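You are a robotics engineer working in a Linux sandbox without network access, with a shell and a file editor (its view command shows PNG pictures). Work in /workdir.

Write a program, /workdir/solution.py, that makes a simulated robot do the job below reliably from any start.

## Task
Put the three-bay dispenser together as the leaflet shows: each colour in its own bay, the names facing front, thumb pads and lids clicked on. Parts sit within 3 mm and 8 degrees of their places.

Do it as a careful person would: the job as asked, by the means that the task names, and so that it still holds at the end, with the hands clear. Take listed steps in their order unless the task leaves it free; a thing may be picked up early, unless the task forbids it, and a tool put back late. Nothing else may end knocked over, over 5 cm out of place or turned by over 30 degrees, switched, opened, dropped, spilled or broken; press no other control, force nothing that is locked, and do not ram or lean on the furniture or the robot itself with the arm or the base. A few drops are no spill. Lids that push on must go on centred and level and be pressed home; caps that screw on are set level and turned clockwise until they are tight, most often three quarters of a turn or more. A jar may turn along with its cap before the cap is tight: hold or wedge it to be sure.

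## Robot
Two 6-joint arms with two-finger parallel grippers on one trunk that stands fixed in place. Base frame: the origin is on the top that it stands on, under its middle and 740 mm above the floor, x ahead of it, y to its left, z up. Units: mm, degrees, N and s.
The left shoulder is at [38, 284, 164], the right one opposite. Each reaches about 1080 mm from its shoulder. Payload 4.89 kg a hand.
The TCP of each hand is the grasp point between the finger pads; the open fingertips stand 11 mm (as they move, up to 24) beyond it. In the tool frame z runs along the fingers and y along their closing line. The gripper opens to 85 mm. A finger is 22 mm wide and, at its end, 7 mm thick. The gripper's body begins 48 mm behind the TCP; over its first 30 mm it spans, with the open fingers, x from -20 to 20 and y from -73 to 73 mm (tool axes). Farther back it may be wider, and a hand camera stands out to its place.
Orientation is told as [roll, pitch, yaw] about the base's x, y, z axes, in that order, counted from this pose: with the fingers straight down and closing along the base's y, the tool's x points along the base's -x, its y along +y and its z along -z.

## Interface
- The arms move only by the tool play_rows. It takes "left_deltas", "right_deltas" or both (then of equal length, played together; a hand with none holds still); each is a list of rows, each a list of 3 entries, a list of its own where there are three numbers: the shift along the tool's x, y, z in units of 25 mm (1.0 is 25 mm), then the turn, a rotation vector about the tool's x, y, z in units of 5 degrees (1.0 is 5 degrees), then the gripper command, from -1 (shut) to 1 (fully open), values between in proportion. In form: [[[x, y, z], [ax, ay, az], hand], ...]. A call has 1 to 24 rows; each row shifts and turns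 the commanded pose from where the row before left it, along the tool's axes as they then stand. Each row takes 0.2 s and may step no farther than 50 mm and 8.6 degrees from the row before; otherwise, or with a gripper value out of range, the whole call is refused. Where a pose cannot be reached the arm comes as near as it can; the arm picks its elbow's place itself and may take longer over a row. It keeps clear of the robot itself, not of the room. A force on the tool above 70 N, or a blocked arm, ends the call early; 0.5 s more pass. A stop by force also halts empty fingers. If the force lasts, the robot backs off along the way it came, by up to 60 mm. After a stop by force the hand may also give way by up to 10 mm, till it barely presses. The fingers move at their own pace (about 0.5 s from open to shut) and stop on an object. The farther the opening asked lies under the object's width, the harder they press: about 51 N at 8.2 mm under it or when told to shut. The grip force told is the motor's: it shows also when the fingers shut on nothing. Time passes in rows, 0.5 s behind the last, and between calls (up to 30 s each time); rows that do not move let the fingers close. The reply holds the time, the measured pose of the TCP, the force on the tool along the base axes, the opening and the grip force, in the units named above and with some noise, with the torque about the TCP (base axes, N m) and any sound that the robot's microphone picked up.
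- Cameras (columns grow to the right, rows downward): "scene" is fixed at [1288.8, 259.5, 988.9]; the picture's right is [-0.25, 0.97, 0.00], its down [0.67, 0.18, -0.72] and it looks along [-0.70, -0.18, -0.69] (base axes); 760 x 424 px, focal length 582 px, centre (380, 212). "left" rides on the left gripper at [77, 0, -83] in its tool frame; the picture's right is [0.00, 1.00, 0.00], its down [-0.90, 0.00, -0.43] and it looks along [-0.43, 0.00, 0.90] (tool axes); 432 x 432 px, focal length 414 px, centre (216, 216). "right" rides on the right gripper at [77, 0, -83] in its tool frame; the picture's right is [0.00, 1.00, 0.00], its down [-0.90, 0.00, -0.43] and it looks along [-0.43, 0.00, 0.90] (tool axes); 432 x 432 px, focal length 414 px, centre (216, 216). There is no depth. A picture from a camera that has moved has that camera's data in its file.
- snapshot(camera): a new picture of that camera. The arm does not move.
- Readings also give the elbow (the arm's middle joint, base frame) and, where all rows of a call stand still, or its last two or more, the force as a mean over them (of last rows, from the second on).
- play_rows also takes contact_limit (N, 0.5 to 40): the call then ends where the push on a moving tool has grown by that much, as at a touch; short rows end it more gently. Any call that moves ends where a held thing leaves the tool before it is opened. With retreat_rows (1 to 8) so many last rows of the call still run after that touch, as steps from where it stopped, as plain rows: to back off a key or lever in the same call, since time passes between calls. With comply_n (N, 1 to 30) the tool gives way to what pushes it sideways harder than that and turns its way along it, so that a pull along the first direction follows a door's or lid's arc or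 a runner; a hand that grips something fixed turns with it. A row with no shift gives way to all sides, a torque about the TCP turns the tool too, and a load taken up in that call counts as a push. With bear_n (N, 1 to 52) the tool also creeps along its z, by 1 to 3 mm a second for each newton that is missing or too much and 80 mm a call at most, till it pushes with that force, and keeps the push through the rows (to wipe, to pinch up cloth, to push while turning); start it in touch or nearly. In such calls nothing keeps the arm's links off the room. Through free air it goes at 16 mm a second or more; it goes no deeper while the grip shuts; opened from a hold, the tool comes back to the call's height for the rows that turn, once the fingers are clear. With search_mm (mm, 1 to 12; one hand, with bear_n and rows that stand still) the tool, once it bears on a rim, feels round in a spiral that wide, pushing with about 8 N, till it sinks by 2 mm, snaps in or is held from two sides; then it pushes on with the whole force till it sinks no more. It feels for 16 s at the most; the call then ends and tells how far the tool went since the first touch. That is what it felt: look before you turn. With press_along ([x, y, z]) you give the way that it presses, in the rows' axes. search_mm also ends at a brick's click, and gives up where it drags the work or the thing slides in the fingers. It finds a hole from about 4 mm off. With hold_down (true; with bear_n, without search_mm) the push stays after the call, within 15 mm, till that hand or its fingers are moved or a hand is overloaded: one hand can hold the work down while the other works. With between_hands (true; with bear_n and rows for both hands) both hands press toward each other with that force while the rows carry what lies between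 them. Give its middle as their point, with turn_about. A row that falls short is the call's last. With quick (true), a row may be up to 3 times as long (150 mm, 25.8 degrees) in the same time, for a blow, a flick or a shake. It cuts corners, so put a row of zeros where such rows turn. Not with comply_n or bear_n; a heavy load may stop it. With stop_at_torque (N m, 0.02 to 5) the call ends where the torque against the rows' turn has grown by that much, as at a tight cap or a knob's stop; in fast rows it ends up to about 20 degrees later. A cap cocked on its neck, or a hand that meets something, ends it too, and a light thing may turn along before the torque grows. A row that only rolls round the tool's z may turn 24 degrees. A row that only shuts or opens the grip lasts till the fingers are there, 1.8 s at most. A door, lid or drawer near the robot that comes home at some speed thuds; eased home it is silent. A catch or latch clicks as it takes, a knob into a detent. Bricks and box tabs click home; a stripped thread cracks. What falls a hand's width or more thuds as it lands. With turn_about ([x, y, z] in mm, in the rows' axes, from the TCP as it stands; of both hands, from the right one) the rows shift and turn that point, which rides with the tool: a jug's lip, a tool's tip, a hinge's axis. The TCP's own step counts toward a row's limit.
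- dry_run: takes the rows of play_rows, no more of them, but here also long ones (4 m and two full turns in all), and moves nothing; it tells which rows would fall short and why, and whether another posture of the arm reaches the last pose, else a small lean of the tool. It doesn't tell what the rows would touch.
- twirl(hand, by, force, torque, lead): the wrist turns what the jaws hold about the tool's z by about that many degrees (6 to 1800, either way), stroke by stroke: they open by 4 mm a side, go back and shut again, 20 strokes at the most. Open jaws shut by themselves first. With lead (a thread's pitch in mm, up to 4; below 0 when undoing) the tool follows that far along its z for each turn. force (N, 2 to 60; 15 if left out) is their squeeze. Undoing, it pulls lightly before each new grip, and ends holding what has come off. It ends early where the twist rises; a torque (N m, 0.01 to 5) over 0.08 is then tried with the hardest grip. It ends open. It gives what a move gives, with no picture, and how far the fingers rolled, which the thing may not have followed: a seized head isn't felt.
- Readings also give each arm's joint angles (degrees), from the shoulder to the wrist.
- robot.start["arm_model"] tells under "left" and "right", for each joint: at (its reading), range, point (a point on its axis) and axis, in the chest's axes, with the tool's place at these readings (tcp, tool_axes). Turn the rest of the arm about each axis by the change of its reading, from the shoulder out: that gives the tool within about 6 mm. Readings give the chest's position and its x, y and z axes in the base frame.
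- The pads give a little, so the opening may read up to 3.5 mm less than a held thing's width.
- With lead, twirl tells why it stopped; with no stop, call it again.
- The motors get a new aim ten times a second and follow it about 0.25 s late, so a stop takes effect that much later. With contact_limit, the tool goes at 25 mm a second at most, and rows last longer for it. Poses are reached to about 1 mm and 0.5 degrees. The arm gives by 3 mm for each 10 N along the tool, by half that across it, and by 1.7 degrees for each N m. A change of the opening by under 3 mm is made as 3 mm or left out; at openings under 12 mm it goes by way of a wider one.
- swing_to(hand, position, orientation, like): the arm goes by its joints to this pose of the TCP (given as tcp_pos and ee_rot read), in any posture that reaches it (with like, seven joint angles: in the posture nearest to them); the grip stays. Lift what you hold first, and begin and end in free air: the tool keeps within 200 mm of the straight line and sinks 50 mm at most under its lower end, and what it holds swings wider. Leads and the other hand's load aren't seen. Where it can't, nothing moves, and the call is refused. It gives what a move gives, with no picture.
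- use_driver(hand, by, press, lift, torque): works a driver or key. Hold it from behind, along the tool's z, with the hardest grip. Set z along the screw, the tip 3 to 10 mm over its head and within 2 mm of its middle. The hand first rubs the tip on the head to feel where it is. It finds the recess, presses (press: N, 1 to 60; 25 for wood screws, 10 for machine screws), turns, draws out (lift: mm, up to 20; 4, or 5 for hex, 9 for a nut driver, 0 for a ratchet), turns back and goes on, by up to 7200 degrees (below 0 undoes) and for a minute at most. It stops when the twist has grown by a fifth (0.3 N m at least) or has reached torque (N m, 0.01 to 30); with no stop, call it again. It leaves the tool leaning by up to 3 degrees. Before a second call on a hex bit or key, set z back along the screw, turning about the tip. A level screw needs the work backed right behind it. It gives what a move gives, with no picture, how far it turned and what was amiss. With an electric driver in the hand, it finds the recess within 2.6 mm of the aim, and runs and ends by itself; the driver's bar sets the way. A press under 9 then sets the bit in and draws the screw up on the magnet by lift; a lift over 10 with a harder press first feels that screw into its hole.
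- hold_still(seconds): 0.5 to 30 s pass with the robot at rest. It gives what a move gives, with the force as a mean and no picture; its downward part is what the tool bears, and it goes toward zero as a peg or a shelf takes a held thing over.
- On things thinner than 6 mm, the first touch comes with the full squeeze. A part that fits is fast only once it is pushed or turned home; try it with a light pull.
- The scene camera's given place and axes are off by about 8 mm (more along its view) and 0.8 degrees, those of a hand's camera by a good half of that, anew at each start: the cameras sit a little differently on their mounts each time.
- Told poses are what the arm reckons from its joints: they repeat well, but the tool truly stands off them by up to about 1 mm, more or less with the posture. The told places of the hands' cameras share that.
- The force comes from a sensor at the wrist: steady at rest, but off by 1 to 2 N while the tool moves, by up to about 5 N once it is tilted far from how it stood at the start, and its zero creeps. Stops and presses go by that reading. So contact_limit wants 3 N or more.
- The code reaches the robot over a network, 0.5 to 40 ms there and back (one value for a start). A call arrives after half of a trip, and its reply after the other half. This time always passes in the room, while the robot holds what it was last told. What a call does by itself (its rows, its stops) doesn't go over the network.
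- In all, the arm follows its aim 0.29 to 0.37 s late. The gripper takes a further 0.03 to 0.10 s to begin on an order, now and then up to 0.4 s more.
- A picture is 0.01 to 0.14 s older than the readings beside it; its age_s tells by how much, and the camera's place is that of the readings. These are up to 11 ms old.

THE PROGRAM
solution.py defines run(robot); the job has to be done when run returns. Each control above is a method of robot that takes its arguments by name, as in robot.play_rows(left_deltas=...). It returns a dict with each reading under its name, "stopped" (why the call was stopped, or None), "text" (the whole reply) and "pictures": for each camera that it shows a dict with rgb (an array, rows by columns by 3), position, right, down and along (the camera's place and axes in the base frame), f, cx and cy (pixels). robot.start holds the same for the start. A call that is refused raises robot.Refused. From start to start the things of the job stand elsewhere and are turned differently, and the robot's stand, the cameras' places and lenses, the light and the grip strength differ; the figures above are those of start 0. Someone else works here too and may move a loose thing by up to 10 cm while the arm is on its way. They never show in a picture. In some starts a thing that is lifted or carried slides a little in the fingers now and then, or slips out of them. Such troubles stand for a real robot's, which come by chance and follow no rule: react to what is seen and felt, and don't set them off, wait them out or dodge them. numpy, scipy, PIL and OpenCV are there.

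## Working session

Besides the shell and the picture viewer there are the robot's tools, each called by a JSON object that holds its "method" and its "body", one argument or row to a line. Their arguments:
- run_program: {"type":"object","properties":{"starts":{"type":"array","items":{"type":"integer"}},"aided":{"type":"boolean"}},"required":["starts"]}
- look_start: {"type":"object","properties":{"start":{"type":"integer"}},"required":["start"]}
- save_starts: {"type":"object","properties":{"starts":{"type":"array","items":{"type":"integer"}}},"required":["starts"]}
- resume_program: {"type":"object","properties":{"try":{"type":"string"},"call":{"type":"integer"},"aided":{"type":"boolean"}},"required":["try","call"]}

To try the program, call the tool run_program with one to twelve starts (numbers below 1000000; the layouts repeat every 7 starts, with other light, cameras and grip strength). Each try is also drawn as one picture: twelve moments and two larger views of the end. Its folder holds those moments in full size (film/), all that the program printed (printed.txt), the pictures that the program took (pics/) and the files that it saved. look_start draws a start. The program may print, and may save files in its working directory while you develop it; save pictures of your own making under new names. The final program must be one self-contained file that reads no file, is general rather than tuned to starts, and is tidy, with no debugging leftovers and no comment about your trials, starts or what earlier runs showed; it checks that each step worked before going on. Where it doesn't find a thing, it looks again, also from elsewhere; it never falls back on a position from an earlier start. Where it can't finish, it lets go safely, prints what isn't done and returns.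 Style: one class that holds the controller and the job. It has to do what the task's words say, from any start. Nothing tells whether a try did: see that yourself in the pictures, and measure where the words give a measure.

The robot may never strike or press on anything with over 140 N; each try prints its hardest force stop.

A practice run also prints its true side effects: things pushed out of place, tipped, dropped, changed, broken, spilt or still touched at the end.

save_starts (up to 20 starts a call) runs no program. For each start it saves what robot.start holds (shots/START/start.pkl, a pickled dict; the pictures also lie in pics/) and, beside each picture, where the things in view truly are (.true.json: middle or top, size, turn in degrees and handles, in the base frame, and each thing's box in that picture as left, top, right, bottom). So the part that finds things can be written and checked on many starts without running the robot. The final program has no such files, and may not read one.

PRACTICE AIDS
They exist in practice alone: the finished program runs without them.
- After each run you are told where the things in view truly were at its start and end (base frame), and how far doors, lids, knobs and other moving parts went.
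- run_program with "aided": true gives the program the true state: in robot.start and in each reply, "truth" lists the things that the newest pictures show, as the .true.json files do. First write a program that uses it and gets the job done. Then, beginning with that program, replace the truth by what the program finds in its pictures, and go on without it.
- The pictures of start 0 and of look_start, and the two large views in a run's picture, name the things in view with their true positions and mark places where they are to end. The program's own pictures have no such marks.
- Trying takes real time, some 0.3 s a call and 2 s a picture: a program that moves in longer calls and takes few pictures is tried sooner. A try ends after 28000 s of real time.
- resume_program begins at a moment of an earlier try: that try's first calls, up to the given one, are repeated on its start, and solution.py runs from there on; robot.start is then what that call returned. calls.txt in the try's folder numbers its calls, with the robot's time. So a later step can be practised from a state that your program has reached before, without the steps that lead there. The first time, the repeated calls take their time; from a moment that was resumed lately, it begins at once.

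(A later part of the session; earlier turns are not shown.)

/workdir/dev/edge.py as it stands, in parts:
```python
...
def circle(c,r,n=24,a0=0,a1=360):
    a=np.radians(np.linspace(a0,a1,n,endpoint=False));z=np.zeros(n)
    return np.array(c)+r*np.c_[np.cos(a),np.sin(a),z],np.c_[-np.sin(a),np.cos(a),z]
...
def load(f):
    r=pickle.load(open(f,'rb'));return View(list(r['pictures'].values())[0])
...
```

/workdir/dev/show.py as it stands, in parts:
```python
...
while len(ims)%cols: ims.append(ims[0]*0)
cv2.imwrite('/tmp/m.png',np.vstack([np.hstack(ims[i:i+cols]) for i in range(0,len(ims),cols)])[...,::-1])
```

```bash
cd /workdir; for k in 1 4 5 7; do echo "=== $k"; grep -v "^ *[0-9.]* #[0-9]*     [a-z]* " runs/017_start$k/log.txt | awk '/DROP pump/{f=1} f' | cut -c1-200 | grep -v "follow\|push\|play_rows" | awk '/no way/{n++} {print} n>=1{exit}' | tail -22; done
```

```text
=== 1
 144.4 #98 DROP pump 7 18 [ 169.3 -104.8   56.8] in frame [-185.9   24.6   56.8]
 144.4 #98 SETBACK RuntimeError('DROP pump z57') ['insert']
 156.4 #112 frame True (['0/0', '0/1'], 'at [333.6 -14.5  56. ] err [ 0.6 -0.5 -0. ] lean 0.0/0 yaw 36.3/36.0', ('yellow', 'pink', 'teal'), (array([ 1.5, -6.2, -5.9]), array([-0.4,  0.5, -0.2])))
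 156.4 #112 parts True 3 leaflet [274.  188.4]
 156.4 #112 ===== pump 2 cpu 42
 166.2 #116   look[21] pump heading 56 elev 66
 166.2 #116   rank 4 best 60 rival -8 sup [0.9] at [ 196.1 -131.3   16.1] err [ 1.1  0.7 -2.9] lean 77.0/78 yaw -95.3/-1.0
 170.8 #120   look[22] pump heading 144 elev 52
 170.8 #120   rank 6 best 118 rival -64 sup [0.9 0.9] at [ 195.6 -131.7   17.6] err [ 0.6  0.3 -1.4] lean 77.0/78 yaw -95.2/-1.0
 170.8 #120  examined pump None ['63/68', '64/68'] at [ 195.6 -131.7   17.6] err [ 0.6  0.3 -1.4] lean 77.0/78 yaw -95.2/-1.0
 170.8 #120  plan grasps 12 None
 177.1 #123  plan grasps 12 None
 177.1 #123  plan grasps 0 None
 177.1 #123  plan grasps 72 None
 177.1 #123  plan awkward_grasps 0 None
 177.1 #123  plan awkward_grasps 72 None
 177.1 #123 SETBACK RuntimeError('there is no way to take the pump') ['turn_over']
=== 4
 133.5 #96 DROP pump 11 18 [211.2  14.7 133.3] in frame [-111.6   28.9  133.3]
 133.5 #96 SETBACK RuntimeError('DROP pump z133') ['insert']
 145.2 #110 frame True (['0/0', '79/79'], 'at [311.5  71.5  56. ] err [ 0.5 -0.5 -0. ] lean 0.0/0 yaw 44.0/44.0', ('yellow', 'pink', 'teal'), (array([ 1.3,  3.7, -6.2]), array([-0.1, -0. , -0.1])))
 145.2 #110 parts True 3 leaflet [320.1 248.6]
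 145.2 #110 ===== pump 2 cpu 42
 155.3 #114   look[21] pump heading -42 elev 80
 155.3 #114   rank 3 best 10 rival -13 sup [0.6] at [270.6 -75.8   9.1] err [  1.6   0.2 -10.9] lean 72.0/99 yaw 52.9/127.0
 155.3 #114   rank 8 best 10 rival 8 sup [0.6] at [270.6 -75.8   9.1] err [  1.6   0.2 -10.9] lean 72.0/99 yaw 52.9/127.0
 164.3 #119   look[22] pump heading 173 elev 52
 164.3 #119   rank 6 best 31 rival 26 sup [0.4 0.8] at [263.1 -64.1   3.1] err [ -5.9  11.9 -16.9] lean 63.4/99 yaw 21.8/127.0
 164.3 #119   rank 11 best 35 rival 31 sup [0.5 0.8] at [267.6 -74.4  16.6] err [-1.4  1.6 -3.4] lean 87.7/99 yaw 41.0/127.0
 170.2 #123   look[23] pump heading 101 elev 52
 170.2 #123   rank 6 best 102 rival 29 sup [0.9 0.7 1. ] at [268.8 -75.2  19.3] err [-0.2  0.8 -0.7] lean 98.8/99 yaw 49.3/127.0
 170.2 #123   rank 11 best 102 rival 29 sup [0.9 0.7 1. ] at [268.8 -75.2  19.3] err [-0.2  0.8 -0.7] lean 98.8/99 yaw 49.3/127.0
 170.2 #123  examined pump None ['42/49', '39/56', '41/41'] at [268.8 -75.2  19.3] err [-0.2  0.8 -0.7] lean 98.8/99 yaw 49.3/127.0
 170.2 #123  plan grasps 12 None
 177.4 #126  plan grasps 12 None
 177.4 #126  plan grasps 0 None
 177.4 #126  plan grasps 0 None
 177.4 #126  plan awkward_grasps 0 None
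 177.4 #126  plan awkward_grasps 0 None
 177.4 #126 SETBACK RuntimeError('there is no way to take the pump') ['turn_over']
=== 5
 133.5 #94 DROP pump 13 18 [276.1  24.4 135.2] in frame [-60.6  50.4 135.2]
 133.5 #94 SETBACK RuntimeError('DROP pump z135') ['insert']
 144.8 #108 frame True (['2/4', '4/4'], 'at [351.2  48.4  56. ] err [ 1.2 -0.6  0. ] lean 0.0/0 yaw 57.5/57.0', ('yellow', 'pink', 'teal'), (array([ 1.1, -0.8,  5.4]), array([0.3, 0. , 0.1])))
 144.8 #108 parts True 3 leaflet [223.2 179.7]
 144.8 #108 ===== pump 2 cpu 40
 153.9 #112   look[21] pump heading -18 elev 80
 153.9 #112   rank 3 best 9 rival -17 sup [0.6] at [261.3  58.9  14.4] err [ 1.3 -0.1 -0.6] lean 83.0/78 yaw 68.9/-3.0
 153.9 #112   rank 8 best 25 rival -8 sup [0.8] at [261.4  59.8  13.3] err [ 1.4  0.8 -1.7] lean 94.8/78 yaw 65.0/-3.0
 158.0 #116   look[22] pump heading -55 elev 52
 158.0 #116   rank 5 best 21 rival -17 sup [0.5 0.6] at [261.6  59.   14.8] err [ 1.6 -0.  -0.2] lean 77.9/78 yaw 69.8/-3.0
 158.0 #116   rank 10 best 28 rival -17 sup [0.6 0.6] at [260.   59.2  16.9] err [-0.   0.2  1.9] lean 83.0/78 yaw 70.9/-3.0
 168.5 #121   look[23] pump heading -169 elev 66
 168.5 #121   rank 3 best 40 rival -15 sup [0.5 0.7 0.6] at [261.6  59.1  14.2] err [ 1.6  0.1 -0.8] lean 77.0/78 yaw 75.5/-3.0
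 168.5 #121   rank 8 best 42 rival -15 sup [0.6 0.6 0.6] at [261.4  59.2  14.3] err [ 1.4  0.2 -0.7] lean 77.5/78 yaw 63.8/-3.0
 168.5 #121  examined pump None ['30/55', '44/68', '33/53'] at [261.4  59.2  14.3] err [ 1.4  0.2 -0.7] lean 77.5/78 yaw 63.8/-3.0
 168.5 #121  plan grasps 12 None
 177.6 #125  plan grasps 12 None
 177.6 #125  plan grasps 0 None
 177.6 #125  plan grasps 0 None
 177.6 #125  plan awkward_grasps 0 None
 177.6 #125  plan awkward_grasps 0 None
 177.6 #125 SETBACK RuntimeError('there is no way to take the pump') ['turn_over']
=== 7
 170.1 #130 DROP pump 11 23 [185.2 -74.6 102.4] in frame [-157.3   59.9  102.4]
 170.1 #130 SETBACK RuntimeError('DROP pump z102') ['insert']
 180.3 #144 frame True (['0/0', '0/0'], 'at [324.5  20.   56. ] err [ 0.5 -0.   0. ] lean 0.0/0 yaw 55.0/55.0', ('yellow', 'pink', 'teal'), (array([-3.1,  2.2, -2.8]), array([ 0.7,  0.2, -0.5])))
 180.3 #144 parts True 3 leaflet [268.  192.7]
 180.3 #144 ===== pump 2 cpu 44
 190.3 #148   look[27] pump heading 14 elev 66
 190.3 #148   rank 2 best 43 rival -38 sup [0.9] at [131.1 -53.4  13.4] err [ 2.1  1.6 -6.6] lean 98.1/99 yaw 135.8/31.0
 194.9 #152   look[28] pump heading -74 elev 66
 194.9 #152   rank 3 best 87 rival -70 sup [0.9 0.8] at [129.  -54.7  19.5] err [ 0.   0.3 -0.5] lean 98.9/99 yaw 134.8/31.0
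 194.9 #152  examined pump None ['50/55', '57/68'] at [129.  -54.7  19.5] err [ 0.   0.3 -0.5] lean 98.9/99 yaw 134.8/31.0
 194.9 #152  plan grasps 12 None
 199.9 #155  plan grasps 12 None
 199.9 #155  plan grasps 0 None
 199.9 #155  plan grasps 144 None
 199.9 #155  plan awkward_grasps 0 None
 199.9 #156    dry: hort: row 21, 22 (row 21: the arm would meet the robot's body; short by 6.0 mm and 2.0 degrees; no clear po
 199.9 #157    dry: hort: row 21, 22 (row 21: the arm would meet the robot's body; short by 7.0 mm and 2.0 degrees; no clear po
 199.9 #158    dry: hort: row 21, 22 (row 21: the arm would meet the robot's body; short by 7.0 mm and 2.0 degrees; no clear po
 199.9 #158  plan awkward_grasps 144 None
 199.9 #158 SETBACK RuntimeError('there is no way to take the pump') ['turn_over']
```

```bash
cd /workdir && cat > dev/show2.py <<'EOF'
# show2.py run:n run:n ... : marked shots from several runs
import sys,pickle,cv2,numpy as np
ims=[]; s=1.0 if len(sys.argv)>5 else 1.4; cache={}
for a in sys.argv[1:]:
    r,n=a.split(':'); n=int(n)
    if r not in cache: cache[r]=pickle.load(open(f'/workdir/runs/{r}/data.pkl','rb'))
    sh=cache[r][n]; im=cv2.resize(np.asarray(sh['picture']['rgb']),None,fx=s,fy=s,interpolation=cv2.INTER_CUBIC)
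    for k,c,pose,px,b in sh['marks']:
        for p,ok in zip(px,b): cv2.circle(im,tuple(np.round(((p+.5)*s-.5)*16).astype(int)),16,(0,255,0) if ok else (255,0,0),-1,cv2.LINE_AA,4)
    im=im[::-1,::-1].copy(); cv2.putText(im,f"{r[-2:]} {n} {sh['caller']} {sh['t']}",(5,18),0,.55,(255,255,0),2); ims.append(im)
cols=2 if len(ims)<5 else 3 if len(ims)<7 or len(ims)==9 else 4
while len(ims)%cols: ims.append(ims[0]*0)
cv2.imwrite('/tmp/m.png',np.vstack([np.hstack(ims[i:i+cols]) for i in range(0,len(ims),cols)])[...,::-1])
EOF
python3 dev/show2.py 017_start1:21 017_start1:22 017_start4:21 017_start4:23 017_start5:22 017_start5:23 017_start7:27 017_start7:28
```

```text
(no output)
```

View /tmp/m.png

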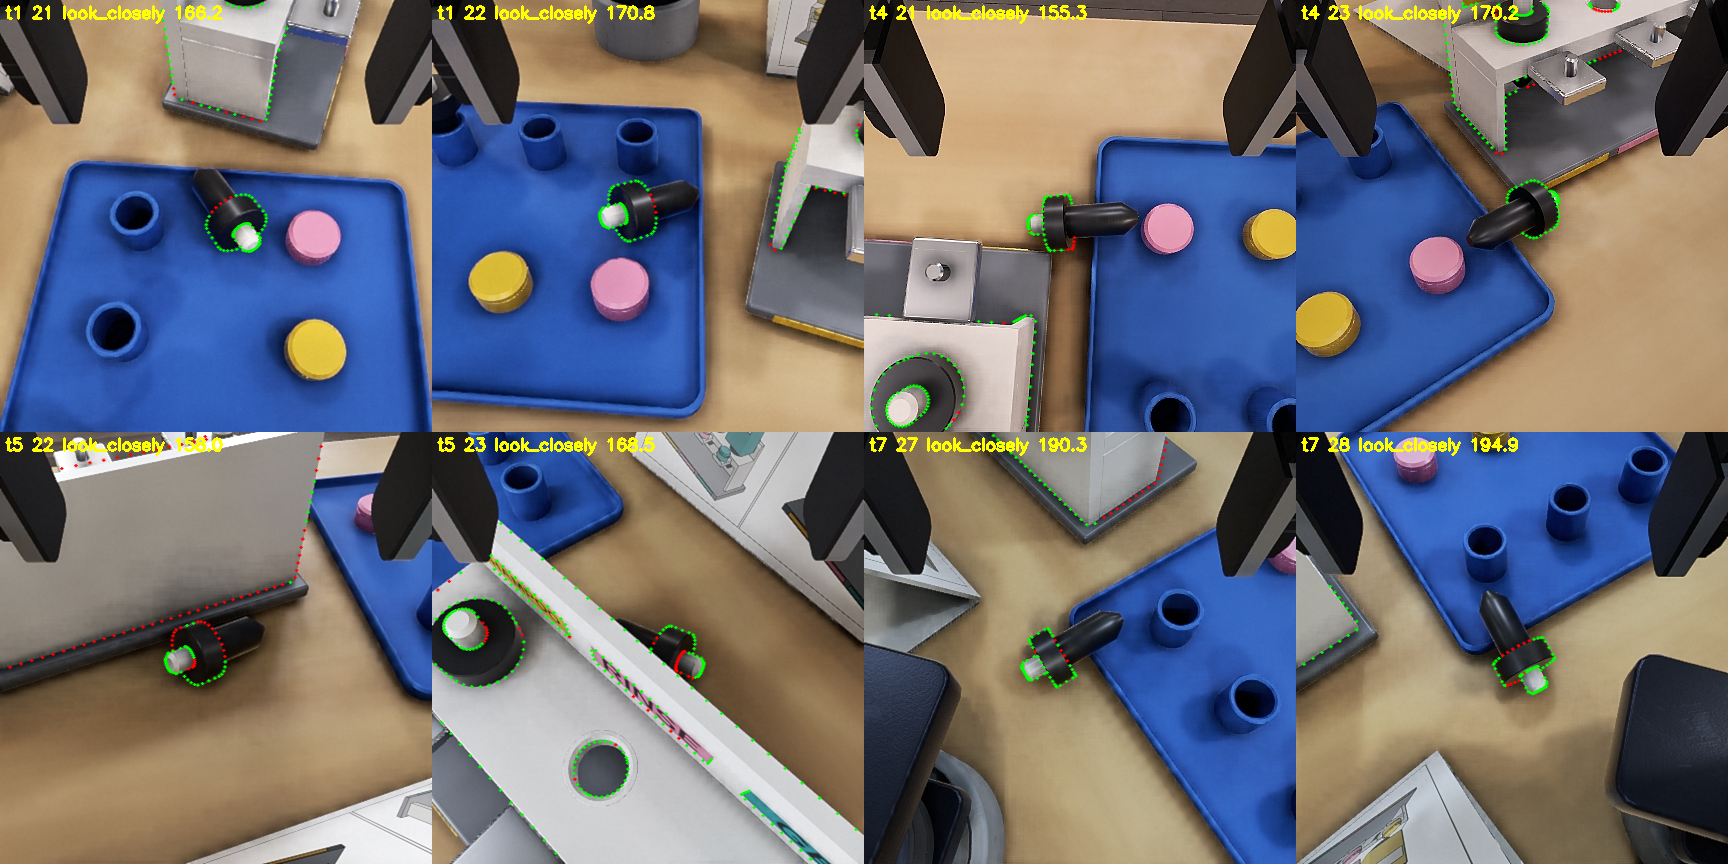

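```bash
cd /workdir && f(){ grep -v "^ *[0-9.]* #[0-9]*     [a-z]* " runs/017_start$1/log.txt | awk -v a=$2 -v b=$3 '$1>=a && $1<=b' | sed 's/stopped in row \([0-9]*\) (right hand): the force on the tool changed by as much as was asked.* None/touch row \1/' | cut -c1-190 | grep -v "rank\|look\[\|parts True\|frame True (" ; }; echo == 0; f 0 297 500; echo == 3; f 3 514 742
```

```text
== 0
 297.2 #243 DROP pad 11 16 [342.9 -73.9 100.5] in frame [-66.1 -69.5 100.5]
 297.2 #243 SETBACK RuntimeError('DROP pad z100') ['insert']
 308.9 #257 ===== pad 2 cpu 50
 322.0 #265  examined pad teal ['36/38', '40/40'] at [ 153.3 -277.8   12.4] err [ 0.3  0.2 -0.6] lean 0.0/0 yaw 0.7/48.0
 322.0 #267  plan grasps 12 ('w', 30, 'tilt', -20, 'skew', 0, 'yaw -119 -> -35', 'lean 0', '[396.2  55.   76.5]')
 325.7 #271   follow[49] pad True 40/40 moved [-0.1 -0.  -0. ] [ 0.  -0.  -0.1] at [ 153.2 -277.8   12.4] err [ 0.2  0.2 -0.6] lean 0.0/0 yaw 0.6/48.0
 331.3 #276   follow[50] pad True 38/40 moved [ 0.2 -0.5 -0. ] [ 0.  -0.   0.1] at [ 153.4 -278.3   12.3] err [ 0.4 -0.3 -0.7] lean 0.0/0 yaw 0.7/48.0
 334.8 #279  picked pad w 29.2 hold [ 5.5  0.  29.4]
 340.7 #283   follow[51] pad True 29/35 moved [ 0.6 -0.2 -0.5] [ 0.7 -0.4  0. ] at [419.6  38.1 109.4] err [ 0.6 -0.9 -0.6] lean 1.0/0 yaw 84.9/132.0
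 340.7 #283   follow[51] frame True 51/52 moved [ 0.1 -0.2  0. ] [ 0. -0.  0.] at [324.  20.  56.] err [ 0. -0.  0.] lean 0.0/0 yaw 55.0/55.0
 346.3 #287    ! play_rows touch row 7 [0.3, -0.1, -1.0]
 352.1 #294   push 18 -> -0.3 click False 0.6:0(-0,-1) 0.1:4(-0,-2) 0.0:9(1,-2) -0.1:12(-2,-4) -0.2:14(-0,-1) -0.2:16(-0,-2) -0.3:18(-1,-2) 0.3:1(-0,-1) xy [0.3 0.3]
 354.5 #297   follow[52] frame True 92/108 moved [ 0.3 -0.2  0. ] [-0.   0.   0.2] at [324.3  19.7  56. ] err [ 0.3 -0.3  0. ] lean 0.0/0 yaw 55.2/55.0
 354.5 #297   follow[52] pad True 31/40 moved [0.2 0.1 0.2] [ 0. -0. -0.] at [396.5  54.9  85.2] err [ 0.5 -0.1 -0.8] lean 0.0/0 yaw 85.0/132.0
 361.9 #304    ! play_rows touch row 4 [0.1, -0.6, 0.5]
 365.2 #308    ! play_rows  snap [-1.2, -4.0, 20.3]
 366.0 #309   push 60 -> -1.3 click True 0.3:1(-0,-0) 0.2:5(-1,-1) 0.0:12(-2,-2) -0.1:16(-1,-2) -1.3:21(-2,-4) -1.1:1(-0,-0) xy [ 0.6 -0.4]
 368.6 #312   follow[53] frame True 144/150 moved [-0.   0.1  0. ] [ 0.  -0.  -0.1] at [324.3  19.8  56. ] err [ 0.3 -0.2  0. ] lean 0.0/0 yaw 55.2/55.0
 368.6 #312   follow[53] pad True 32/38 moved [-0.5  0.2  0. ] [ 0.   0.  -0.1] at [396.   55.1  85.2] err [0.  0.1 0.2] lean 0.0/0 yaw 84.9/132.0
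 368.6 #312 ===== pad 0 cpu 53
 377.2 #320  examined pad yellow ['35/38', '31/38'] at [ 246.5 -232.5   11.7] err [-0.5 -0.5 -1.3] lean 180.0/180 yaw -120.5/-31.0
 377.2 #320  plan grasps 12 None
 381.6 #323  plan grasps 12 None
 381.6 #323  plan grasps 48 None
 381.6 #325  plan grasps 576 ('w', 30, 'tilt', 240, 'skew', 0, 'yaw -29 -> -60', 'lean 90', '[ 235.9 -174.1   18.9]')
 389.4 #329   follow[56] pad True 38/38 moved [0.2 0.4 0. ] [0. 0. 0.] at [ 246.7 -232.    11.8] err [-0.3 -0.  -1.2] lean 180.0/180 yaw -160.5/-31.0
 392.9 #332   follow[57] pad True 31/38 moved [ 0.1 -0.1 -0. ] [ 0.   0.  -0.3] at [ 246.8 -232.1   11.7] err [-0.2 -0.1 -1.3] lean 180.0/180 yaw -179.3/-31.0
 399.1 #337  picked pad w 30.0 hold [ 1.   0.  17.2]
 402.9 #339    ! play_rows stopped in row 17 (right hand): the held thing left the tool; the commanded pose is now the measured one None [0.6, 0.8, -1.1]
 403.9 #340 SETBACK RuntimeError('the pad slipped out of the fingers') ['turn_over', 'put_down', 'travel', 'glide', 'glide', 'play', 'play', 'feel_grip']
 416.5 #354 ===== pad 1 cpu 61
 428.7 #362  examined pad pink ['36/40', '36/40'] at [407.3 -88.6  13.6] err [ 0.3  0.4 -1.4] lean 90.0/85 yaw 83.5/171.0
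 428.7 #362  plan grasps 12 None
 432.8 #365  plan grasps 12 None
 432.8 #365  plan grasps 36 None
 432.8 #367  plan grasps 432 ('w', 30, 'tilt', 270, 'skew', 0, 'yaw 84 -> -30', 'lean 90', '[400.  -84.4  19. ]')
 440.1 #371   follow[63] pad True 30/40 moved [ 0.   0.4 -0. ] [ 0.1 -0.  -0. ] at [407.4 -88.2  13.5] err [ 0.4  0.8 -1.5] lean 90.0/85 yaw 83.5/171.0
 445.4 #376   follow[64] pad True 31/40 moved [-0.2  0.3 -0.1] [ 0.3 -0.  -0. ] at [407.1 -87.9  13.5] err [ 0.1  1.1 -1.5] lean 90.0/85 yaw 83.2/171.0
 447.9 #378  picked pad w 29.6 hold [ 8.3  0.  19. ]
 451.3 #380    ! play_rows stopped in row 15 (right hand): the held thing left the tool; the commanded pose is now the measured one None [0.1, -0.4, -1.0]
 452.3 #381 SETBACK RuntimeError('the pad slipped out of the fingers') ['turn_over', 'put_down', 'travel', 'glide', 'glide', 'play', 'play', 'feel_grip']
 463.7 #395 ===== pad 0 cpu 68
 476.1 #403  examined pad yellow ['40/40', '40/40'] at [ 198.1 -238.5   18.3] err [ 0.1 -0.5 -0.7] lean 84.3/85 yaw 130.5/-138.0
 476.1 #404    dry: hort: row 16, 17, 18, 19, 20, 21 (row 16: the arm would meet the robot's body; short by 2.0 mm and 4.0 degr
 476.1 #405    dry: hort: row 14, 15, 16, 17, 18, 19, 20, 21, 22 (row 14: the arm would meet the robot's body; short by 3.0 mm 
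 476.1 #406    dry: hort: row 16, 17, 18, 19, 20, 21, 22 (row 16: the arm would meet the robot's body; short by 10.0 mm and 3.0
 476.1 #407    dry: hort: row 16, 17, 18, 19, 20, 21, 22 (row 16: the arm would meet the robot's body; short by 2.0 mm and 4.0 
 476.1 #408    dry: hort: row 15, 16, 17, 18, 19, 20, 21, 22 (row 15: the arm would meet the robot's body; short by 6.0 mm and 
 476.1 #409    dry: hort: row 16, 17, 18, 19, 20, 21, 22 (row 16: the arm would meet the robot's body; short by 10.0 mm and 2.0
 476.1 #410    dry: hort: row 16, 17, 18, 19, 20, 21 (row 16: the arm would meet the robot's body; short by 2.0 mm and 3.0 degr
 476.1 #411    dry: hort: row 16, 17, 18, 19, 20, 21, 22 (row 16: the arm would meet the robot's body; short by 7.0 mm and 3.0 
 476.1 #412    dry: hort: row 16, 17, 18, 19, 20, 21, 22 (row 16: the arm would meet the robot's body; short by 5.0 mm and 1.0 
 476.1 #413    dry: hort: row 16, 17, 18, 19, 20, 21, 22 (row 16: the arm would meet the robot's body; short by 1.0 mm and 12.0
 476.1 #414    dry: hort: row 15, 16, 17, 18, 19, 20, 21, 22 (row 15: the arm would meet the robot's body; short by 1.0 mm and 
 476.1 #415    dry: hort: row 17, 18, 19, 20, 21, 22 (row 17: the arm would meet the robot's body; short by 15.0 mm and 10.0 de
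 476.1 #416    dry: hort: row 16, 17, 18, 19, 20, 21, 22 (row 16: the arm would meet the robot's body; short by 1.0 mm and 9.0 
 476.1 #417    dry: hort: row 16, 17, 18, 19, 20, 21, 22 (row 16: the arm would meet the robot's body; short by 3.0 mm and 5.0 
 476.1 #418    dry: hort: row 17, 18, 19, 20, 21, 22 (row 17: the arm would meet the robot's body; short by 14.0 mm and 9.0 deg
 476.1 #419    dry: hort: row 17, 18, 19, 20, 21, 22 (row 17: the arm would meet the robot's body; short by 2.0 mm and 11.0 deg
 476.1 #420    dry: hort: row 17, 18, 19, 20, 21, 22 (row 17: the arm would meet the robot's body; short by 8.0 mm and 11.0 deg
 476.1 #421    dry: hort: row 18, 19, 20, 21, 22 (row 18: the arm would meet the robot's body; short by 22.0 mm and 11.0 degree
 476.1 #421  plan grasps 12 None
 481.9 #425    dry: hort: row 21 (row 21: the arm would meet the robot's body; short by 9.0 mm and 2.0 degrees; another posture
 481.9 #426    dry: hort: row 21 (row 21: the arm would meet the robot's body; short by 13.0 mm and 2.0 degrees; another postur
 481.9 #427    dry: hort: row 21 (row 21: the arm would meet the robot's body; short by 28.0 mm and 3.0 degrees; another postur
 481.9 #428    dry: hort: row 21 (row 21: the arm would meet the robot's body; short by 11.0 mm and 2.0 degrees; another postur
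 481.9 #429    dry: hort: row 21 (row 21: the arm would meet the robot's body; short by 16.0 mm and 3.0 degrees; another postur
 481.9 #430    dry: hort: row 21 (row 21: the arm would meet the robot's body; short by 30.0 mm and 3.0 degrees; another postur
 481.9 #431    dry: hort: row 21 (row 21: the arm would meet the robot's body; short by 11.0 mm and 2.0 degrees; another postur
 481.9 #432    dry: hort: row 21 (row 21: the arm would meet the robot's body; short by 16.0 mm and 2.0 degrees; another postur
 481.9 #433    dry: hort: row 21 (row 21: the arm would meet the robot's body; short by 29.0 mm and 3.0 degrees; another postur
 481.9 #434    dry: hort: row 20, 21 (row 20: the arm would meet the robot's body; short by 4.0 mm and 1.0 degrees; another pos
 481.9 #435    dry: hort: row 20, 21 (row 20: the arm would meet the robot's body; short by 13.0 mm and 4.0 degrees; another po
 481.9 #436    dry: hort: row 20, 21, 22 (row 20: the arm would meet the robot's body; short by 22.0 mm and 5.0 degrees; anothe
 481.9 #437    dry: hort: row 21 (row 21: the arm would meet the robot's body; short by 19.0 mm and 7.0 degrees; another postur
 481.9 #438    dry: hort: row 20, 21 (row 20: the arm would meet the robot's body; short by 12.0 mm and 4.0 degrees; another po
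 481.9 #439    dry: hort: row 20, 21, 22 (row 20: the arm would meet the robot's body; short by 23.0 mm and 5.0 degrees; anothe
 481.9 #440    dry: hort: row 21 (row 21: the arm would meet the robot's body; short by 11.0 mm and 4.0 degrees; another postur
 481.9 #441    dry: hort: row 21 (row 21: the arm would meet the robot's body; short by 21.0 mm and 7.0 degrees; another postur
 481.9 #442    dry: hort: row 20, 21 (row 20: the arm would meet the robot's body; short by 13.0 mm and 3.0 degrees; another po
 481.9 #442  plan grasps 12 None
 481.9 #443    dry: hort: row 21 (row 21: the arm would meet the robot's body; short by 9.0 mm and 2.0 degrees; another posture
 481.9 #444    dry: hort: row 21 (row 21: the arm would meet the robot's body; short by 13.0 mm and 2.0 degrees; another postur
 481.9 #445    dry: hort: row 21 (row 21: the arm would meet the robot's body; short by 28.0 mm and 3.0 degrees; another postur
 481.9 #446    dry: hort: row 20, 21 (row 20: the arm would meet the robot's body; short by 4.0 mm and 1.0 degrees; another pos
 481.9 #447    dry: hort: row 20, 21 (row 20: the arm would meet the robot's body; short by 13.0 mm and 4.0 degrees; another po
 481.9 #448    dry: hort: row 20, 21, 22 (row 20: the arm would meet the robot's body; short by 22.0 mm and 5.0 degrees; anothe
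 481.9 #449    dry: hort: row 21 (row 21: the arm would meet the robot's body; short by 19.0 mm and 7.0 degrees; another postur
 481.9 #450    dry: hort: row 20, 21 (row 20: the arm would meet the robot's body; short by 12.0 mm and 4.0 degrees; another po
 481.9 #451    dry: hort: row 20, 21, 22 (row 20: the arm would meet the robot's body; short by 23.0 mm and 5.0 degrees; anothe
 481.9 #452    dry: hort: row 21 (row 21: the arm would meet the robot's body; short by 11.0 mm and 2.0 degrees; another postur
 481.9 #453    dry: hort: row 21 (row 21: the arm would meet the robot's body; short by 16.0 mm and 3.0 degrees; another postur
 481.9 #454    dry: hort: row 21 (row 21: the arm would meet the robot's body; short by 30.0 mm and 3.0 degrees; another postur
 481.9 #455    dry: hort: row 21 (row 21: the arm would meet the robot's body; short by 11.0 mm and 4.0 degrees; another postur
 481.9 #456    dry: hort: row 21 (row 21: the arm would meet the robot's body; short by 21.0 mm and 7.0 degrees; another postur
 481.9 #457    dry: hort: row 20, 21 (row 20: the arm would meet the robot's body; short by 13.0 mm and 3.0 degrees; another po
 481.9 #458    dry: hort: row 21 (row 21: the arm would meet the robot's body; short by 11.0 mm and 2.0 degrees; another postur
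 481.9 #459    dry: hort: row 21 (row 21: the arm would meet the robot's body; short by 16.0 mm and 2.0 degrees; another postur
 481.9 #460    dry: hort: row 21 (row 21: the arm would meet the robot's body; short by 29.0 mm and 3.0 degrees; another postur
 481.9 #460  plan grasps 48 None
 481.9 #462  plan grasps 576 ('w', 30, 'tilt', 255, 'skew', 0, 'yaw -50 -> -60', 'lean 90', '[ 235.9 -174.1   19. ]')
 493.0 #466   follow[70] pad True 40/40 moved [ 0.4 -0.  -0. ] [-0.1  0.  -0. ] at [ 198.6 -238.5   18.2] err [ 0.6 -0.5 -0.8] lean 84.3/85 yaw 130.4/-138.0
 497.5 #470   follow[71] pad True 32/38 moved [ 0.1 -0.1 -0.1] [ 0.1 -0.   0. ] at [ 198.7 -238.6   18.1] err [ 0.7 -0.6 -0.9] lean 84.3/85 yaw 130.4/-138.0
== 3
 525.5 #421 ===== pad 0 cpu 86
 543.7 #434  examined pad yellow ['39/40', '40/40', '30/40'] at [360.4 -80.2  14.5] err [-0.6  0.8 -0.5] lean 83.5/85 yaw -124.9/149.0
 543.7 #434  plan grasps 12 None
 549.2 #437  plan grasps 12 None
 549.2 #437  plan grasps 48 None
 549.2 #439  plan grasps 576 ('w', 30, 'tilt', 270, 'skew', 0, 'yaw 56 -> -30', 'lean 90', '[ 260.5 -112.7   19. ]')
 555.9 #443   follow[64] pad True 39/40 moved [-0.1  1.2  0. ] [-0.3 -0.  -0. ] at [360.3 -79.   14.5] err [-0.7  2.  -0.5] lean 83.5/85 yaw -125.2/149.0
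 561.6 #448   follow[65] pad True 37/40 moved [-0.2 -0.2 -0.1] [-0.1 -0.  -0. ] at [360.1 -79.2  14.4] err [-0.9  1.8 -0.6] lean 83.5/85 yaw -125.3/149.0
 567.3 #453  picked pad w 30.0 hold [ 8.7  0.  19.1]
 571.9 #457   follow[66] pad True 25/40 moved [-0.3  0.5  0.7] [0.  0.4 0. ] at [ 267.6 -115.9   42.9] err [-0.4  0.1 -0.1] lean 89.6/92 yaw 149.9/61.0
 577.8 #461    ! play_rows touch row 11 [0.4, 0.2, 1.8]
 579.5 #463   push 4 -> 3.5 click False 3.5:1(-0,1) 3.5:4(-1,-0) 3.5:1(-0,0) xy [0.3 0.1]
 594.7 #477  examined pad yellow ['34/40', '40/40', '40/40'] at [ 264.8 -115.6   18.4] err [-0.2  0.4 -0.6] lean 84.5/85 yaw 152.2/64.0
 594.7 #479  plan grasps 12 ('w', 30, 'tilt', -40, 'skew', 0, 'yaw -28 -> -42', 'lean 0', '[354.1  -5.   76.5]')
 603.7 #484   follow[70] pad True 40/40 moved [0.4 0.9 0. ] [-0.3  0.  -0. ] at [ 265.3 -114.7   18.4] err [ 0.3  1.3 -0.6] lean 84.5/85 yaw 151.9/64.0
 609.6 #489   follow[71] pad True 33/40 moved [ 0.5  0.1 -0.1] [-0. -0. -0.] at [ 265.8 -114.6   18.3] err [ 0.8  1.4 -0.7] lean 84.5/85 yaw 151.9/64.0
 616.0 #494  picked pad w 30.0 hold [10.  0. 29.]
 621.0 #498   follow[72] pad True 22/37 moved [ 1.5 -0.9 -1.4] [-0.  -0.2  0. ] at [376.3 -25.  108.2] err [ 1.3 -1.  -0.8] lean 0.3/1 yaw 138.6/72.0
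 621.0 #498   follow[72] frame True 37/52 moved [ 1.4 -0.2  0. ] [-0.   0.   0.1] at [372.7  73.2  56. ] err [1.7 0.2 0. ] lean 0.0/0 yaw 48.5/49.0
 625.3 #501    ! play_rows touch row 6 [1.0, -1.3, 0.9]
 629.6 #506   push 18 -> 7.8 click False 8.0:1(0,-0) 7.9:6(0,-4) 7.9:12(-1,-3) 7.8:14(-2,-3) 7.8:17(-2,-4) 7.7:2(0,-3) xy [-0.5 -0.3]
 633.9 #511   follow[73] pad True 26/37 moved [-0.6  0.8  0.5] [ 0.  -0.3  0. ] at [376.5 -22.3 110.7] err [ 1.5 -0.3 -0.3] lean 0.3/1 yaw 138.1/72.0
 633.9 #511   follow[73] frame True 40/54 moved [ 0.  -0.3  0. ] [-0.   0.  -0.1] at [372.7  72.9  56. ] err [ 1.7 -0.1  0. ] lean 0.0/0 yaw 48.3/49.0
 637.0 #513    ! play_rows touch row 5 [1.0, -0.4, 0.4]
 646.7 #524   push 18 -> 0.4 click False 8.9:0(-0,1) 9.0:6(-1,0) 8.8:11(-2,-1) 8.6:14(-2,-2) 8.5:16(-4,-1) 1.5:0(-0,1) 1.1:5(-1,0) 0.6:10(-2,-1) 0.5:13(-1,1) 0.4:16(-0,-1) 0.4:19(-1,0) 0.7:1
 649.2 #527   follow[74] frame True 58/79 moved [ 0.1 -0.1  0. ] [-0.  0.  0.] at [372.8  72.8  56. ] err [ 1.8 -0.2  0. ] lean 0.0/0 yaw 48.3/49.0
 649.2 #527   follow[74] pad True 34/40 moved [0.1 0.2 0.8] [-0.1 -0.   0.1] at [355.6  -5.3  85.8] err [ 1.6  0.7 -0.2] lean 0.1/0 yaw 138.4/71.0
 657.5 #534    ! play_rows touch row 4 [0.0, -0.5, 1.3]
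 661.8 #539    ! play_rows  snap [-3.4, -4.7, 28.4]
 662.6 #540   push 60 -> -1.1 click True 0.1:0(-1,1) -0.0:5(-2,0) -0.1:12(-1,0) -0.2:17(-2,-1) -0.4:24(-3,-2) -1.1:28(-4,-4) -1.1:1(-1,0) xy [-0.5 -0.3]
 665.4 #543   follow[75] frame True 169/184 moved [-0.9  0.1 -0. ] [ 0.   0.  -0.2] at [371.9  72.9  56. ] err [ 0.9 -0.1  0. ] lean 0.0/0 yaw 48.1/49.0
 665.4 #543   follow[75] pad True 30/38 moved [-1.8  0.4 -0.5] [-0.   0.  -0.1] at [353.8  -4.9  85.3] err [-0.2  1.1  0.3] lean 0.1/0 yaw 138.3/71.0
 665.4 #543 ===== pad 2 cpu 94
 684.7 #560  NOT PLAIN
 684.7 #560  examined pad teal ['27/40', '20/40', '25/40', '24/40'] at [418.5  19.6  16. ] err [ 0.5 -0.4  2. ] lean 90.0/144 yaw -15.4/177.0
 684.7 #562  plan grasps 36 ('w', 30, 'tilt', -50, 'skew', 0, 'yaw -15 -> -60', 'lean 0', '[ 267.8 -116.9    4. ]')
 695.0 #566   follow[80] pad False 9/40 moved [0. 0. 0.] [ 0. -0.  0.] at [418.5  19.6  16. ] err [ 0.5 -0.4  2. ] lean 90.0/144 yaw -15.4/177.0
 695.0 #566 SETBACK RuntimeError('the pad is no longer where it was') ['turn_over', 'pick', 'pick']
 706.8 #580 ===== pad 2 cpu 105
 726.0 #596  examined pad teal ['28/40', '21/40', '29/40', '25/38'] at [418.3  20.   15.6] err [0.3 0.  1.6] lean 84.7/144 yaw -4.3/177.0
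 726.0 #598  plan grasps 12 ('w', 30, 'tilt', -50, 'skew', 0, 'yaw -6 -> -42', 'lean 0', '[447.8  98.9  76.5]')
 735.5 #602   follow[88] pad True 15/40 moved [0.3 1.  0. ] [-0.4  0.   0. ] at [418.6  21.   15.6] err [0.6 1.  1.6] lean 84.7/144 yaw -3.9/177.0
 741.4 #607   follow[89] pad False 9/40 moved [0. 0. 0.] [0. 0. 0.] at [418.6  21.   15.6] err [0.6 1.  1.6] lean 84.7/144 yaw -3.9/177.0
 741.4 #607 SETBACK RuntimeError('the pad is no longer where it was') ['pick', 'pick']
```

```bash
cd /workdir && for d in runs/01[0-7]_*; do [ -f $d/log.txt ] && grep -B1 "left the tool" $d/log.txt | sed "s|^|${d#runs/} |" | cut -c1-150; done; ls -d runs/01[0-7]_* | wc -l; grep -l "picked lid" runs/*/log.txt | wc -l
```

```text
010_start8 grasp [-0.9  0.2 45.2]
010_start8 lift           t=160.5 p=[473.9, 169.7, 245.8] rot=[-0.4, 0.2, 44.9] cmd=[474.0, 170.0, 310.0] F=[-0.3, -1.1, -0.4] T=[0.15, -0.04, -0.02] 
010_start8 above [ -5.9 -10.5 191.9] 47.0 0
010_start8 NOTE rinse STOP 160.5 [473.9, 169.7, 245.8] stopped in row 5 (right hand): the held thing left the tool; the commanded pose is now the meas
010_start9 grasp [-0.5 -0.4 45.4]
010_start9 lift           t=172.4 p=[479.4, 158.9, 307.1] rot=[-0.3, 0.1, 46.2] cmd=[481.0, 159.0, 310.0] F=[0.4, 0.4, -0.4] T=[-0.06, 0.05, -0.03] w=
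010_start9 above [ -4.5 100.  275.6] 39.0 97
010_start9 NOTE rinse STOP 172.4 [479.4, 158.9, 307.1] stopped in row 6 (right hand): the held thing left the tool; the commanded pose is now the meas
011_start0  773.2 #566  picked chamber w 50.0 hold [-1.1  0.  93.2]
011_start0  775.2 #567    ! play_rows stopped in row 8 (right hand): the held thing left the tool; the commanded pose is now the measured one thud [0.
016_start17  272.2 #229  picked pad w 29.6 hold [-0.1  0.  27.4]
016_start17  274.2 #231    ! play_rows stopped in row 7 (right hand): the held thing left the tool; the commanded pose is now the measured one None [-
016_start19  416.8 #357  picked chamber w 49.9 hold [29.7  0.  91.1]
016_start19  418.5 #359    ! play_rows stopped in row 6 (right hand): the held thing left the tool; the commanded pose is now the measured one None [-
016_start24  245.1 #201  picked pad w 29.3 hold [ 2.8  0.  28.9]
016_start24  247.7 #203    ! play_rows stopped in row 10 (right hand): the held thing left the tool; the commanded pose is now the measured one None [
017_start0  399.1 #337  picked pad w 30.0 hold [ 1.   0.  17.2]
017_start0  402.9 #339    ! play_rows stopped in row 17 (right hand): the held thing left the tool; the commanded pose is now the measured one None [0
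017_start0 --
017_start0  447.9 #378  picked pad w 29.6 hold [ 8.3  0.  19. ]
017_start0  451.3 #380    ! play_rows stopped in row 15 (right hand): the held thing left the tool; the commanded pose is now the measured one None [0
57
34
```

```bash
cd /workdir && f(){ grep -v "^ *[0-9.]* #[0-9]*     [a-z]* " runs/017_start$1/log.txt | awk -v a=$2 -v b=$3 '$1>=a && $1<=b' | sed 's/stopped in row \([0-9]*\) (right hand): the force on the tool changed by as much as was asked.* None/touch row \1/' | cut -c1-170 | grep -v "rank\|parts True\|frame True (\|dry:" ; }; echo == 6; f 6 542 570; echo == 4; f 4 660 690; echo == 1; f 1 750 836;  echo == 3; f 3 1097 1431 | grep -v "follow.*True\|push\|touch"
```

```text
== 6
 553.5 #496 ===== pad 2 cpu 62
 558.9 #500   look[68] pad heading 29 elev 52
 564.0 #504   look[69] pad heading 112 elev 66
 564.0 #504  examined pad teal ['37/40', '35/37'] at [298.6 -76.   93.2] err [-0.4  0.  -1.8] lean 89.4/90 yaw -71.1/22.0
 564.0 #504  plan grasps 12 None
 569.4 #507  plan grasps 12 None
 569.4 #507  plan grasps 36 None
 569.4 #507  plan grasps 432 None
 569.4 #507  plan awkward_grasps 36 None
 569.4 #507  plan awkward_grasps 432 None
 569.4 #507 SETBACK RuntimeError('there is no way to take the pad') ['turn_over']
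== 4
 660.9 #514    ! play_rows  snap [-2.6, -3.5, 22.7]
 661.7 #515   push 60 -> -1.4 click True -0.2:1(-0,0) -0.4:7(-2,-1) -0.5:12(-2,-2) -0.6:17(-3,-3) -1.4:22(-3,-3) -1.2:1(0,0) xy [-0.6 -0.4]
 664.4 #518   follow[95] frame True 170/252 moved [0.2 0.1 0. ] [0. 0. 0.] at [312.   71.6  56. ] err [ 1.  -0.4  0. ] lean 0.0/0 yaw 44.1/44.0
 664.4 #518   follow[95] pad True 33/38 moved [-0.5  0.3  0. ] [-0.  -0.   0.1] at [338.6  43.9  85.4] err [-0.4 -0.1  0.4] lean 0.0/0 yaw -45.8/-2.0
 664.4 #518 ===== pad 2 cpu 146
 670.2 #522   look[96] pad heading 90 elev 52
 674.1 #526   look[97] pad heading 150 elev 52
 674.1 #526  examined pad teal ['33/40', '36/38'] at [302.3 -43.7   8.5] err [ 0.3  0.3 -0.5] lean 0.0/0 yaw 0.4/72.0
 674.1 #528  plan grasps 12 ('w', 30, 'tilt', 20, 'skew', 0, 'yaw -60 -> -46', 'lean 0', '[389.5  92.1  76.5]')
 683.4 #533   follow[98] pad True 30/32 moved [ 0.3 -0.5  0. ] [-0.  -0.   0.2] at [302.5 -44.2   8.5] err [ 0.5 -0.2 -0.5] lean 0.0/0 yaw 0.6/72.0
 687.0 #536    ! play_rows touch row 5 [0.7, 1.6, 2.0]
 687.0 #536 SETBACK RuntimeError('the hand met something') ['pick', 'pick', 'move', 'glide', 'glide']
== 1
 761.3 #537 parts False 3 leaflet [274.  188.4]
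 765.6 #541 parts False 4 leaflet [274.  188.4]
 769.7 #545 ===== pad 2 cpu 245
 775.2 #549   look[113] pad heading 31 elev 80
 781.1 #553   look[114] pad heading -120 elev 52
 781.1 #553  examined pad teal ['33/38', '40/40'] at [ 146.3 -277.    12.4] err [ 0.3 -0.  -0.6] lean 0.0/0 yaw -2.9/51.0
 781.1 #555  plan grasps 12 ('w', 30, 'tilt', -20, 'skew', 0, 'yaw -123 -> -54', 'lean 0', '[413.   -4.3  76.5]')
 784.6 #559   follow[115] pad True 40/40 moved [-0.2  0.2 -0. ] [ 0. -0. -0.] at [ 146.  -276.8   12.4] err [ 0.   0.2 -0.6] lean 0.0/0 yaw -3.0/51.0
 789.9 #564   follow[116] pad True 39/40 moved [-0.1 -0.1 -0.1] [ 0. -0. -0.] at [ 145.9 -276.9   12.3] err [-0.1  0.1 -0.7] lean 0.0/0 yaw -3.0/51.0
 793.3 #567  picked pad w 29.6 hold [ 5.5  0.  29.9]
 798.8 #571   follow[117] pad True 29/40 moved [ 0.5 -0.8 -0.3] [ 0.5 -0.3 -0. ] at [430.4 -28.3 109.9] err [ 0.4 -0.3 -1.1] lean 0.8/0 yaw 66.2/120.0
 798.8 #571   follow[117] frame False 18/61 moved [0. 0. 0.] [ 0. -0. -0.] at [333.4 -14.1  56. ] err [ 0.4 -0.1 -0. ] lean 0.0/0 yaw 36.3/36.0
 798.8 #571 SETBACK RuntimeError('the frame is no longer where it was') ['insert', 'insert']
 805.2 #576   follow[118] pad True 32/40 moved [-0.1  0.   0.1] [ 0. -0.  0.] at [ 145.3 -276.6   35.7] err [-0.7 -0.6 -0.3] lean 0.3/1 yaw -3.2/50.0
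 810.9 #580    ! play_rows touch row 11 [1.1, 0.1, -0.2]
 812.5 #582   push 4 -> 2.7 click False 2.7:1(0,0) 2.7:4(0,0) 2.7:0(0,0) xy [-0.8 -0.4]
 829.4 #599 ===== pad 1 cpu 249
 835.0 #603   look[122] pad heading 137 elev 38
 835.0 #603  examined pad pink ['9/9'] at [468.4 145.5  17.4] err [263.4 583.5 742.4] lean 89.3/90 yaw -131.5/-155.0
 835.0 #603 SETBACK RuntimeError('the pad could not be made out where it was expected') ['examine', 'examine']
== 3
1108.1 #918 ===== lid 2 cpu 178
1116.2 #922   look[144] lid heading 109 elev 38
1122.6 #926   look[145] lid heading 33 elev 38
1127.7 #930   look[146] lid heading 15 elev 38
1133.5 #934   look[147] lid heading 15 elev 38
1133.5 #934  examined lid None ['1/14', '10/41', '38/49', '41/48'] at [264.7  24.8  22.1] err [ -50.3   -3.2 -175.9] lean 133.7/0 yaw 173.6/49.0
1133.5 #934  plan grasps 2 None
1142.3 #937  plan grasps 2 None
1142.3 #937  plan grasps 60 None
1142.3 #939  plan grasps 720 ('w', 50, 'tilt', 105, 'skew', 0, 'yaw 6 -> -30', 'lean 60', '[541.2 178.3  25.9]')
1156.9 #948   follow[149] lid False 1/15 moved [0. 0. 0.] [0. 0. 0.] at [265.7  26.1  22.1] err [ -49.3   -1.9 -175.9] lean 133.7/0 yaw 173.6/49.0
1156.9 #948 SETBACK RuntimeError('the lid is no longer where it was') ['turn_over', 'pick', 'pick']
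1169.1 #962 ===== lid 1 cpu 199
1176.7 #966   look[153] lid heading 78 elev 38
1181.8 #970   look[154] lid heading 38 elev 38
1187.8 #974   look[155] lid heading 80 elev 38
1187.8 #974  examined lid None ['5/5', '0/4', '3/5'] at [293.3   6.5  24.2] err [ -21.7  -21.5 -173.8] lean 126.4/0 yaw -151.1/49.0
1187.8 #974 SETBACK RuntimeError('the lid could not be made out where it was expected') ['examine', 'examine']
1204.6 #992 ===== lid 2 cpu 232
1233.3 #996   look[160] lid heading 89 elev 52
1238.2 #1000   look[161] lid heading -180 elev 80
1238.2 #1000  examined lid None ['73/81', '71/78'] at [541.3 243.3  19. ] err [-1.7 -0.7  1. ] lean 145.4/144 yaw -0.2/-179.0
1238.2 #1000  plan grasps 2 None
1246.6 #1004  plan grasps 2 None
1246.6 #1004  plan grasps 72 None
1246.6 #1006  plan grasps 864 ('w', 58, 'tilt', 255, 'skew', 0, 'yaw -90 -> -60', 'lean 60', '[526.5 193.1  22.7]')
1264.2 #1018  picked lid w 58.0 hold [11.1  0.  11.1]
1269.0 #1022   follow[164] lid False 2/69 moved [0. 0. 0.] [-0.  0.  0.] at [531.9 182.7  48.4] err [-0.1 -0.3  1.4] lean 60.0/59 yaw 29.6/-150.0
1269.0 #1022   follow[164] lid False 5/53 moved [0. 0. 0.] [-0.  0. -0.] at [532.6 181.4  56.1] err [ 0.6 -1.6  9.1] lean 50.0/59 yaw 29.5/-150.0
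1269.0 #1022   follow[164] lid False 2/51 moved [0. 0. 0.] [-0.  0.  0.] at [531.9 182.7  54.1] err [-0.1 -0.3  7.1] lean 60.0/59 yaw 29.6/-150.0
1269.0 #1022   follow[164] lid False 1/48 moved [0. 0. 0.] [ 0. -0. -0.] at [531.  184.2  52.4] err [-1.   1.2  5.4] lean 70.0/59 yaw 29.6/-150.0
1269.0 #1022   follow[164] lid False 7/70 moved [0. 0. 0.] [-0.  0. -0.] at [535.1 177.1  51.1] err [ 3.1 -5.9  4.1] lean 50.0/59 yaw 29.5/-150.0
1269.0 #1022   follow[164] lid False 4/69 moved [0. 0. 0.] [-0.  0.  0.] at [534.3 178.4  49.1] err [ 2.3 -4.6  2.1] lean 60.0/59 yaw 29.6/-150.0
1269.0 #1022   follow[164] lid False 6/67 moved [0. 0. 0.] [ 0. -0. -0.] at [533.4 179.9  47.4] err [ 1.4 -3.1  0.4] lean 70.0/59 yaw 29.6/-150.0
1269.0 #1022   follow[164] lid False 5/71 moved [0. 0. 0.] [-0.  0. -0.] at [537.5 172.8  46.2] err [  5.5 -10.2  -0.8] lean 50.0/59 yaw 29.5/-150.0
1269.0 #1022   follow[164] lid False 6/69 moved [0. 0. 0.] [-0.  0.  0.] at [536.8 174.1  44.1] err [ 4.8 -8.9 -2.9] lean 60.0/59 yaw 29.6/-150.0
1269.0 #1022   follow[164] lid False 4/67 moved [0. 0. 0.] [ 0. -0. -0.] at [535.9 175.7  42.4] err [ 3.9 -7.3 -4.6] lean 70.0/59 yaw 29.6/-150.0
1269.0 #1022   follow[164] lid False 4/71 moved [0. 0. 0.] [-0.  0. -0.] at [539.9 168.5  41.2] err [  7.9 -14.5  -5.8] lean 50.0/59 yaw 29.5/-150.0
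1269.0 #1022   follow[164] lid False 4/69 moved [0. 0. 0.] [-0.  0.  0.] at [539.2 169.8  39.2] err [  7.2 -13.2  -7.8] lean 60.0/59 yaw 29.6/-150.0
1269.0 #1022   follow[164] lid False 6/68 moved [0. 0. 0.] [ 0. -0. -0.] at [538.3 171.4  37.5] err [  6.3 -11.6  -9.5] lean 70.0/59 yaw 29.6/-150.0
1269.0 #1022   follow[164] lid False 1/76 moved [0. 0. 0.] [-0.  0. -0.] at [529.8 186.3  50.5] err [-2.2  3.3  3.5] lean 50.0/59 yaw 29.5/-150.0
1269.0 #1022   follow[164] lid False 3/69 moved [0. 0. 0.] [-0.  0.  0.] at [529.1 187.6  48.4] err [-2.9  4.6  1.4] lean 60.0/59 yaw 29.6/-150.0
1269.0 #1022   follow[164] lid False 0/67 moved [0. 0. 0.] [ 0. -0. -0.] at [528.2 189.2  46.7] err [-3.8  6.2 -0.3] lean 70.0/59 yaw 29.6/-150.0
1269.0 #1022   follow[164] lid False 2/77 moved [0. 0. 0.] [-0.  0. -0.] at [532.3 182.   45.5] err [ 0.3 -1.  -1.5] lean 50.0/59 yaw 29.5/-150.0
1269.0 #1022   follow[164] lid False 0/69 moved [0. 0. 0.] [-0.  0.  0.] at [531.5 183.3  43.5] err [-0.5  0.3 -3.5] lean 60.0/59 yaw 29.6/-150.0
1269.0 #1022   follow[164] lid False 1/67 moved [0. 0. 0.] [ 0. -0. -0.] at [530.7 184.9  41.8] err [-1.3  1.9 -5.2] lean 70.0/59 yaw 29.6/-150.0
1269.0 #1022   follow[164] lid False 7/77 moved [0. 0. 0.] [-0.  0. -0.] at [534.7 177.7  40.5] err [ 2.7 -5.3 -6.5] lean 50.0/59 yaw 29.5/-150.0
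1269.0 #1022   follow[164] lid False 0/69 moved [0. 0. 0.] [-0.  0.  0.] at [534.  179.   38.5] err [ 2.  -4.  -8.5] lean 60.0/59 yaw 29.6/-150.0
1269.0 #1022   follow[164] lid False 1/68 moved [0. 0. 0.] [ 0. -0. -0.] at [533.1 180.6  36.8] err [  1.1  -2.4 -10.2] lean 70.0/59 yaw 29.6/-150.0
1269.0 #1022   follow[164] lid False 2/78 moved [0. 0. 0.] [-0.  0. -0.] at [537.1 173.4  35.6] err [  5.1  -9.6 -11.4] lean 50.0/59 yaw 29.5/-150.0
1269.0 #1022   follow[164] lid False 4/69 moved [0. 0. 0.] [-0.  0.  0.] at [536.4 174.7  33.5] err [  4.4  -8.3 -13.5] lean 60.0/59 yaw 29.6/-150.0
1269.0 #1022   follow[164] lid False 2/69 moved [0. 0. 0.] [ 0. -0. -0.] at [535.5 176.3  31.8] err [  3.5  -6.7 -15.2] lean 70.0/59 yaw 29.6/-150.0
1282.6 #1034   look[165] lid heading -60 elev 52
1291.8 #1039   look[166] lid heading 180 elev 66
1291.8 #1039  examined lid None ['66/66', '34/66'] at [522.5 202.   17.1] err [0.5 1.  0.1] lean 0.0/0 yaw 29.4/-150.0
1291.8 #1041  plan grasps 2 ('w', 14, 'tilt', 10, 'skew', 0, 'yaw 29 -> 48', 'lean 0', '[407.6 133.7 185. ]')
1309.7 #1055  picked lid w 14.0 hold [-4.6  0.  38.2]
1316.0 #1058 DROP lid 11 15 [453.7 165.4 215.8] in frame [125.5  -1.2 215.8]
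1316.0 #1058 SETBACK RuntimeError('DROP lid z216') ['insert']
1330.0 #1076 ===== lid 1 cpu 262
1356.9 #1080   look[173] lid heading 43 elev 52
1363.3 #1084   look[174] lid heading -108 elev 80
1363.3 #1084  examined lid None ['67/67', '66/66'] at [659.7 311.3  17.6] err [-1.3  1.3  0.6] lean 0.0/0 yaw 43.2/44.0
1363.3 #1086  plan grasps 2 ('w', 14, 'tilt', -20, 'skew', 0, 'yaw 43 -> 49', 'lean 0', '[360.4  81.2 185. ]')
1381.1 #1100  picked lid w 14.0 hold [ 8.3  0.  38.8]
1412.1 #1129    ! play_rows  snap [-1.6, -0.3, 26.5]
1415.7 #1133 ===== lid 2 cpu 265
1420.1 #1137   look[180] lid heading 63 elev 38
1423.7 #1141   look[181] lid heading 96 elev 38
1423.7 #1141  examined lid None ['70/75', '69/75'] at [544.3 473.8  14.2] err [-1.7  0.8  0.2] lean 144.6/144 yaw 64.8/64.0
1423.7 #1141  plan grasps 2 None
1430.1 #1144  plan grasps 2 None
1430.1 #1144  plan grasps 84 None
1430.1 #1144  plan grasps 1008 None
1430.1 #1144  plan awkward_grasps 84 None
1430.1 #1144  plan awkward_grasps 1008 None
1430.1 #1144 SETBACK RuntimeError('there is no way to take the lid') ['turn_over']
```

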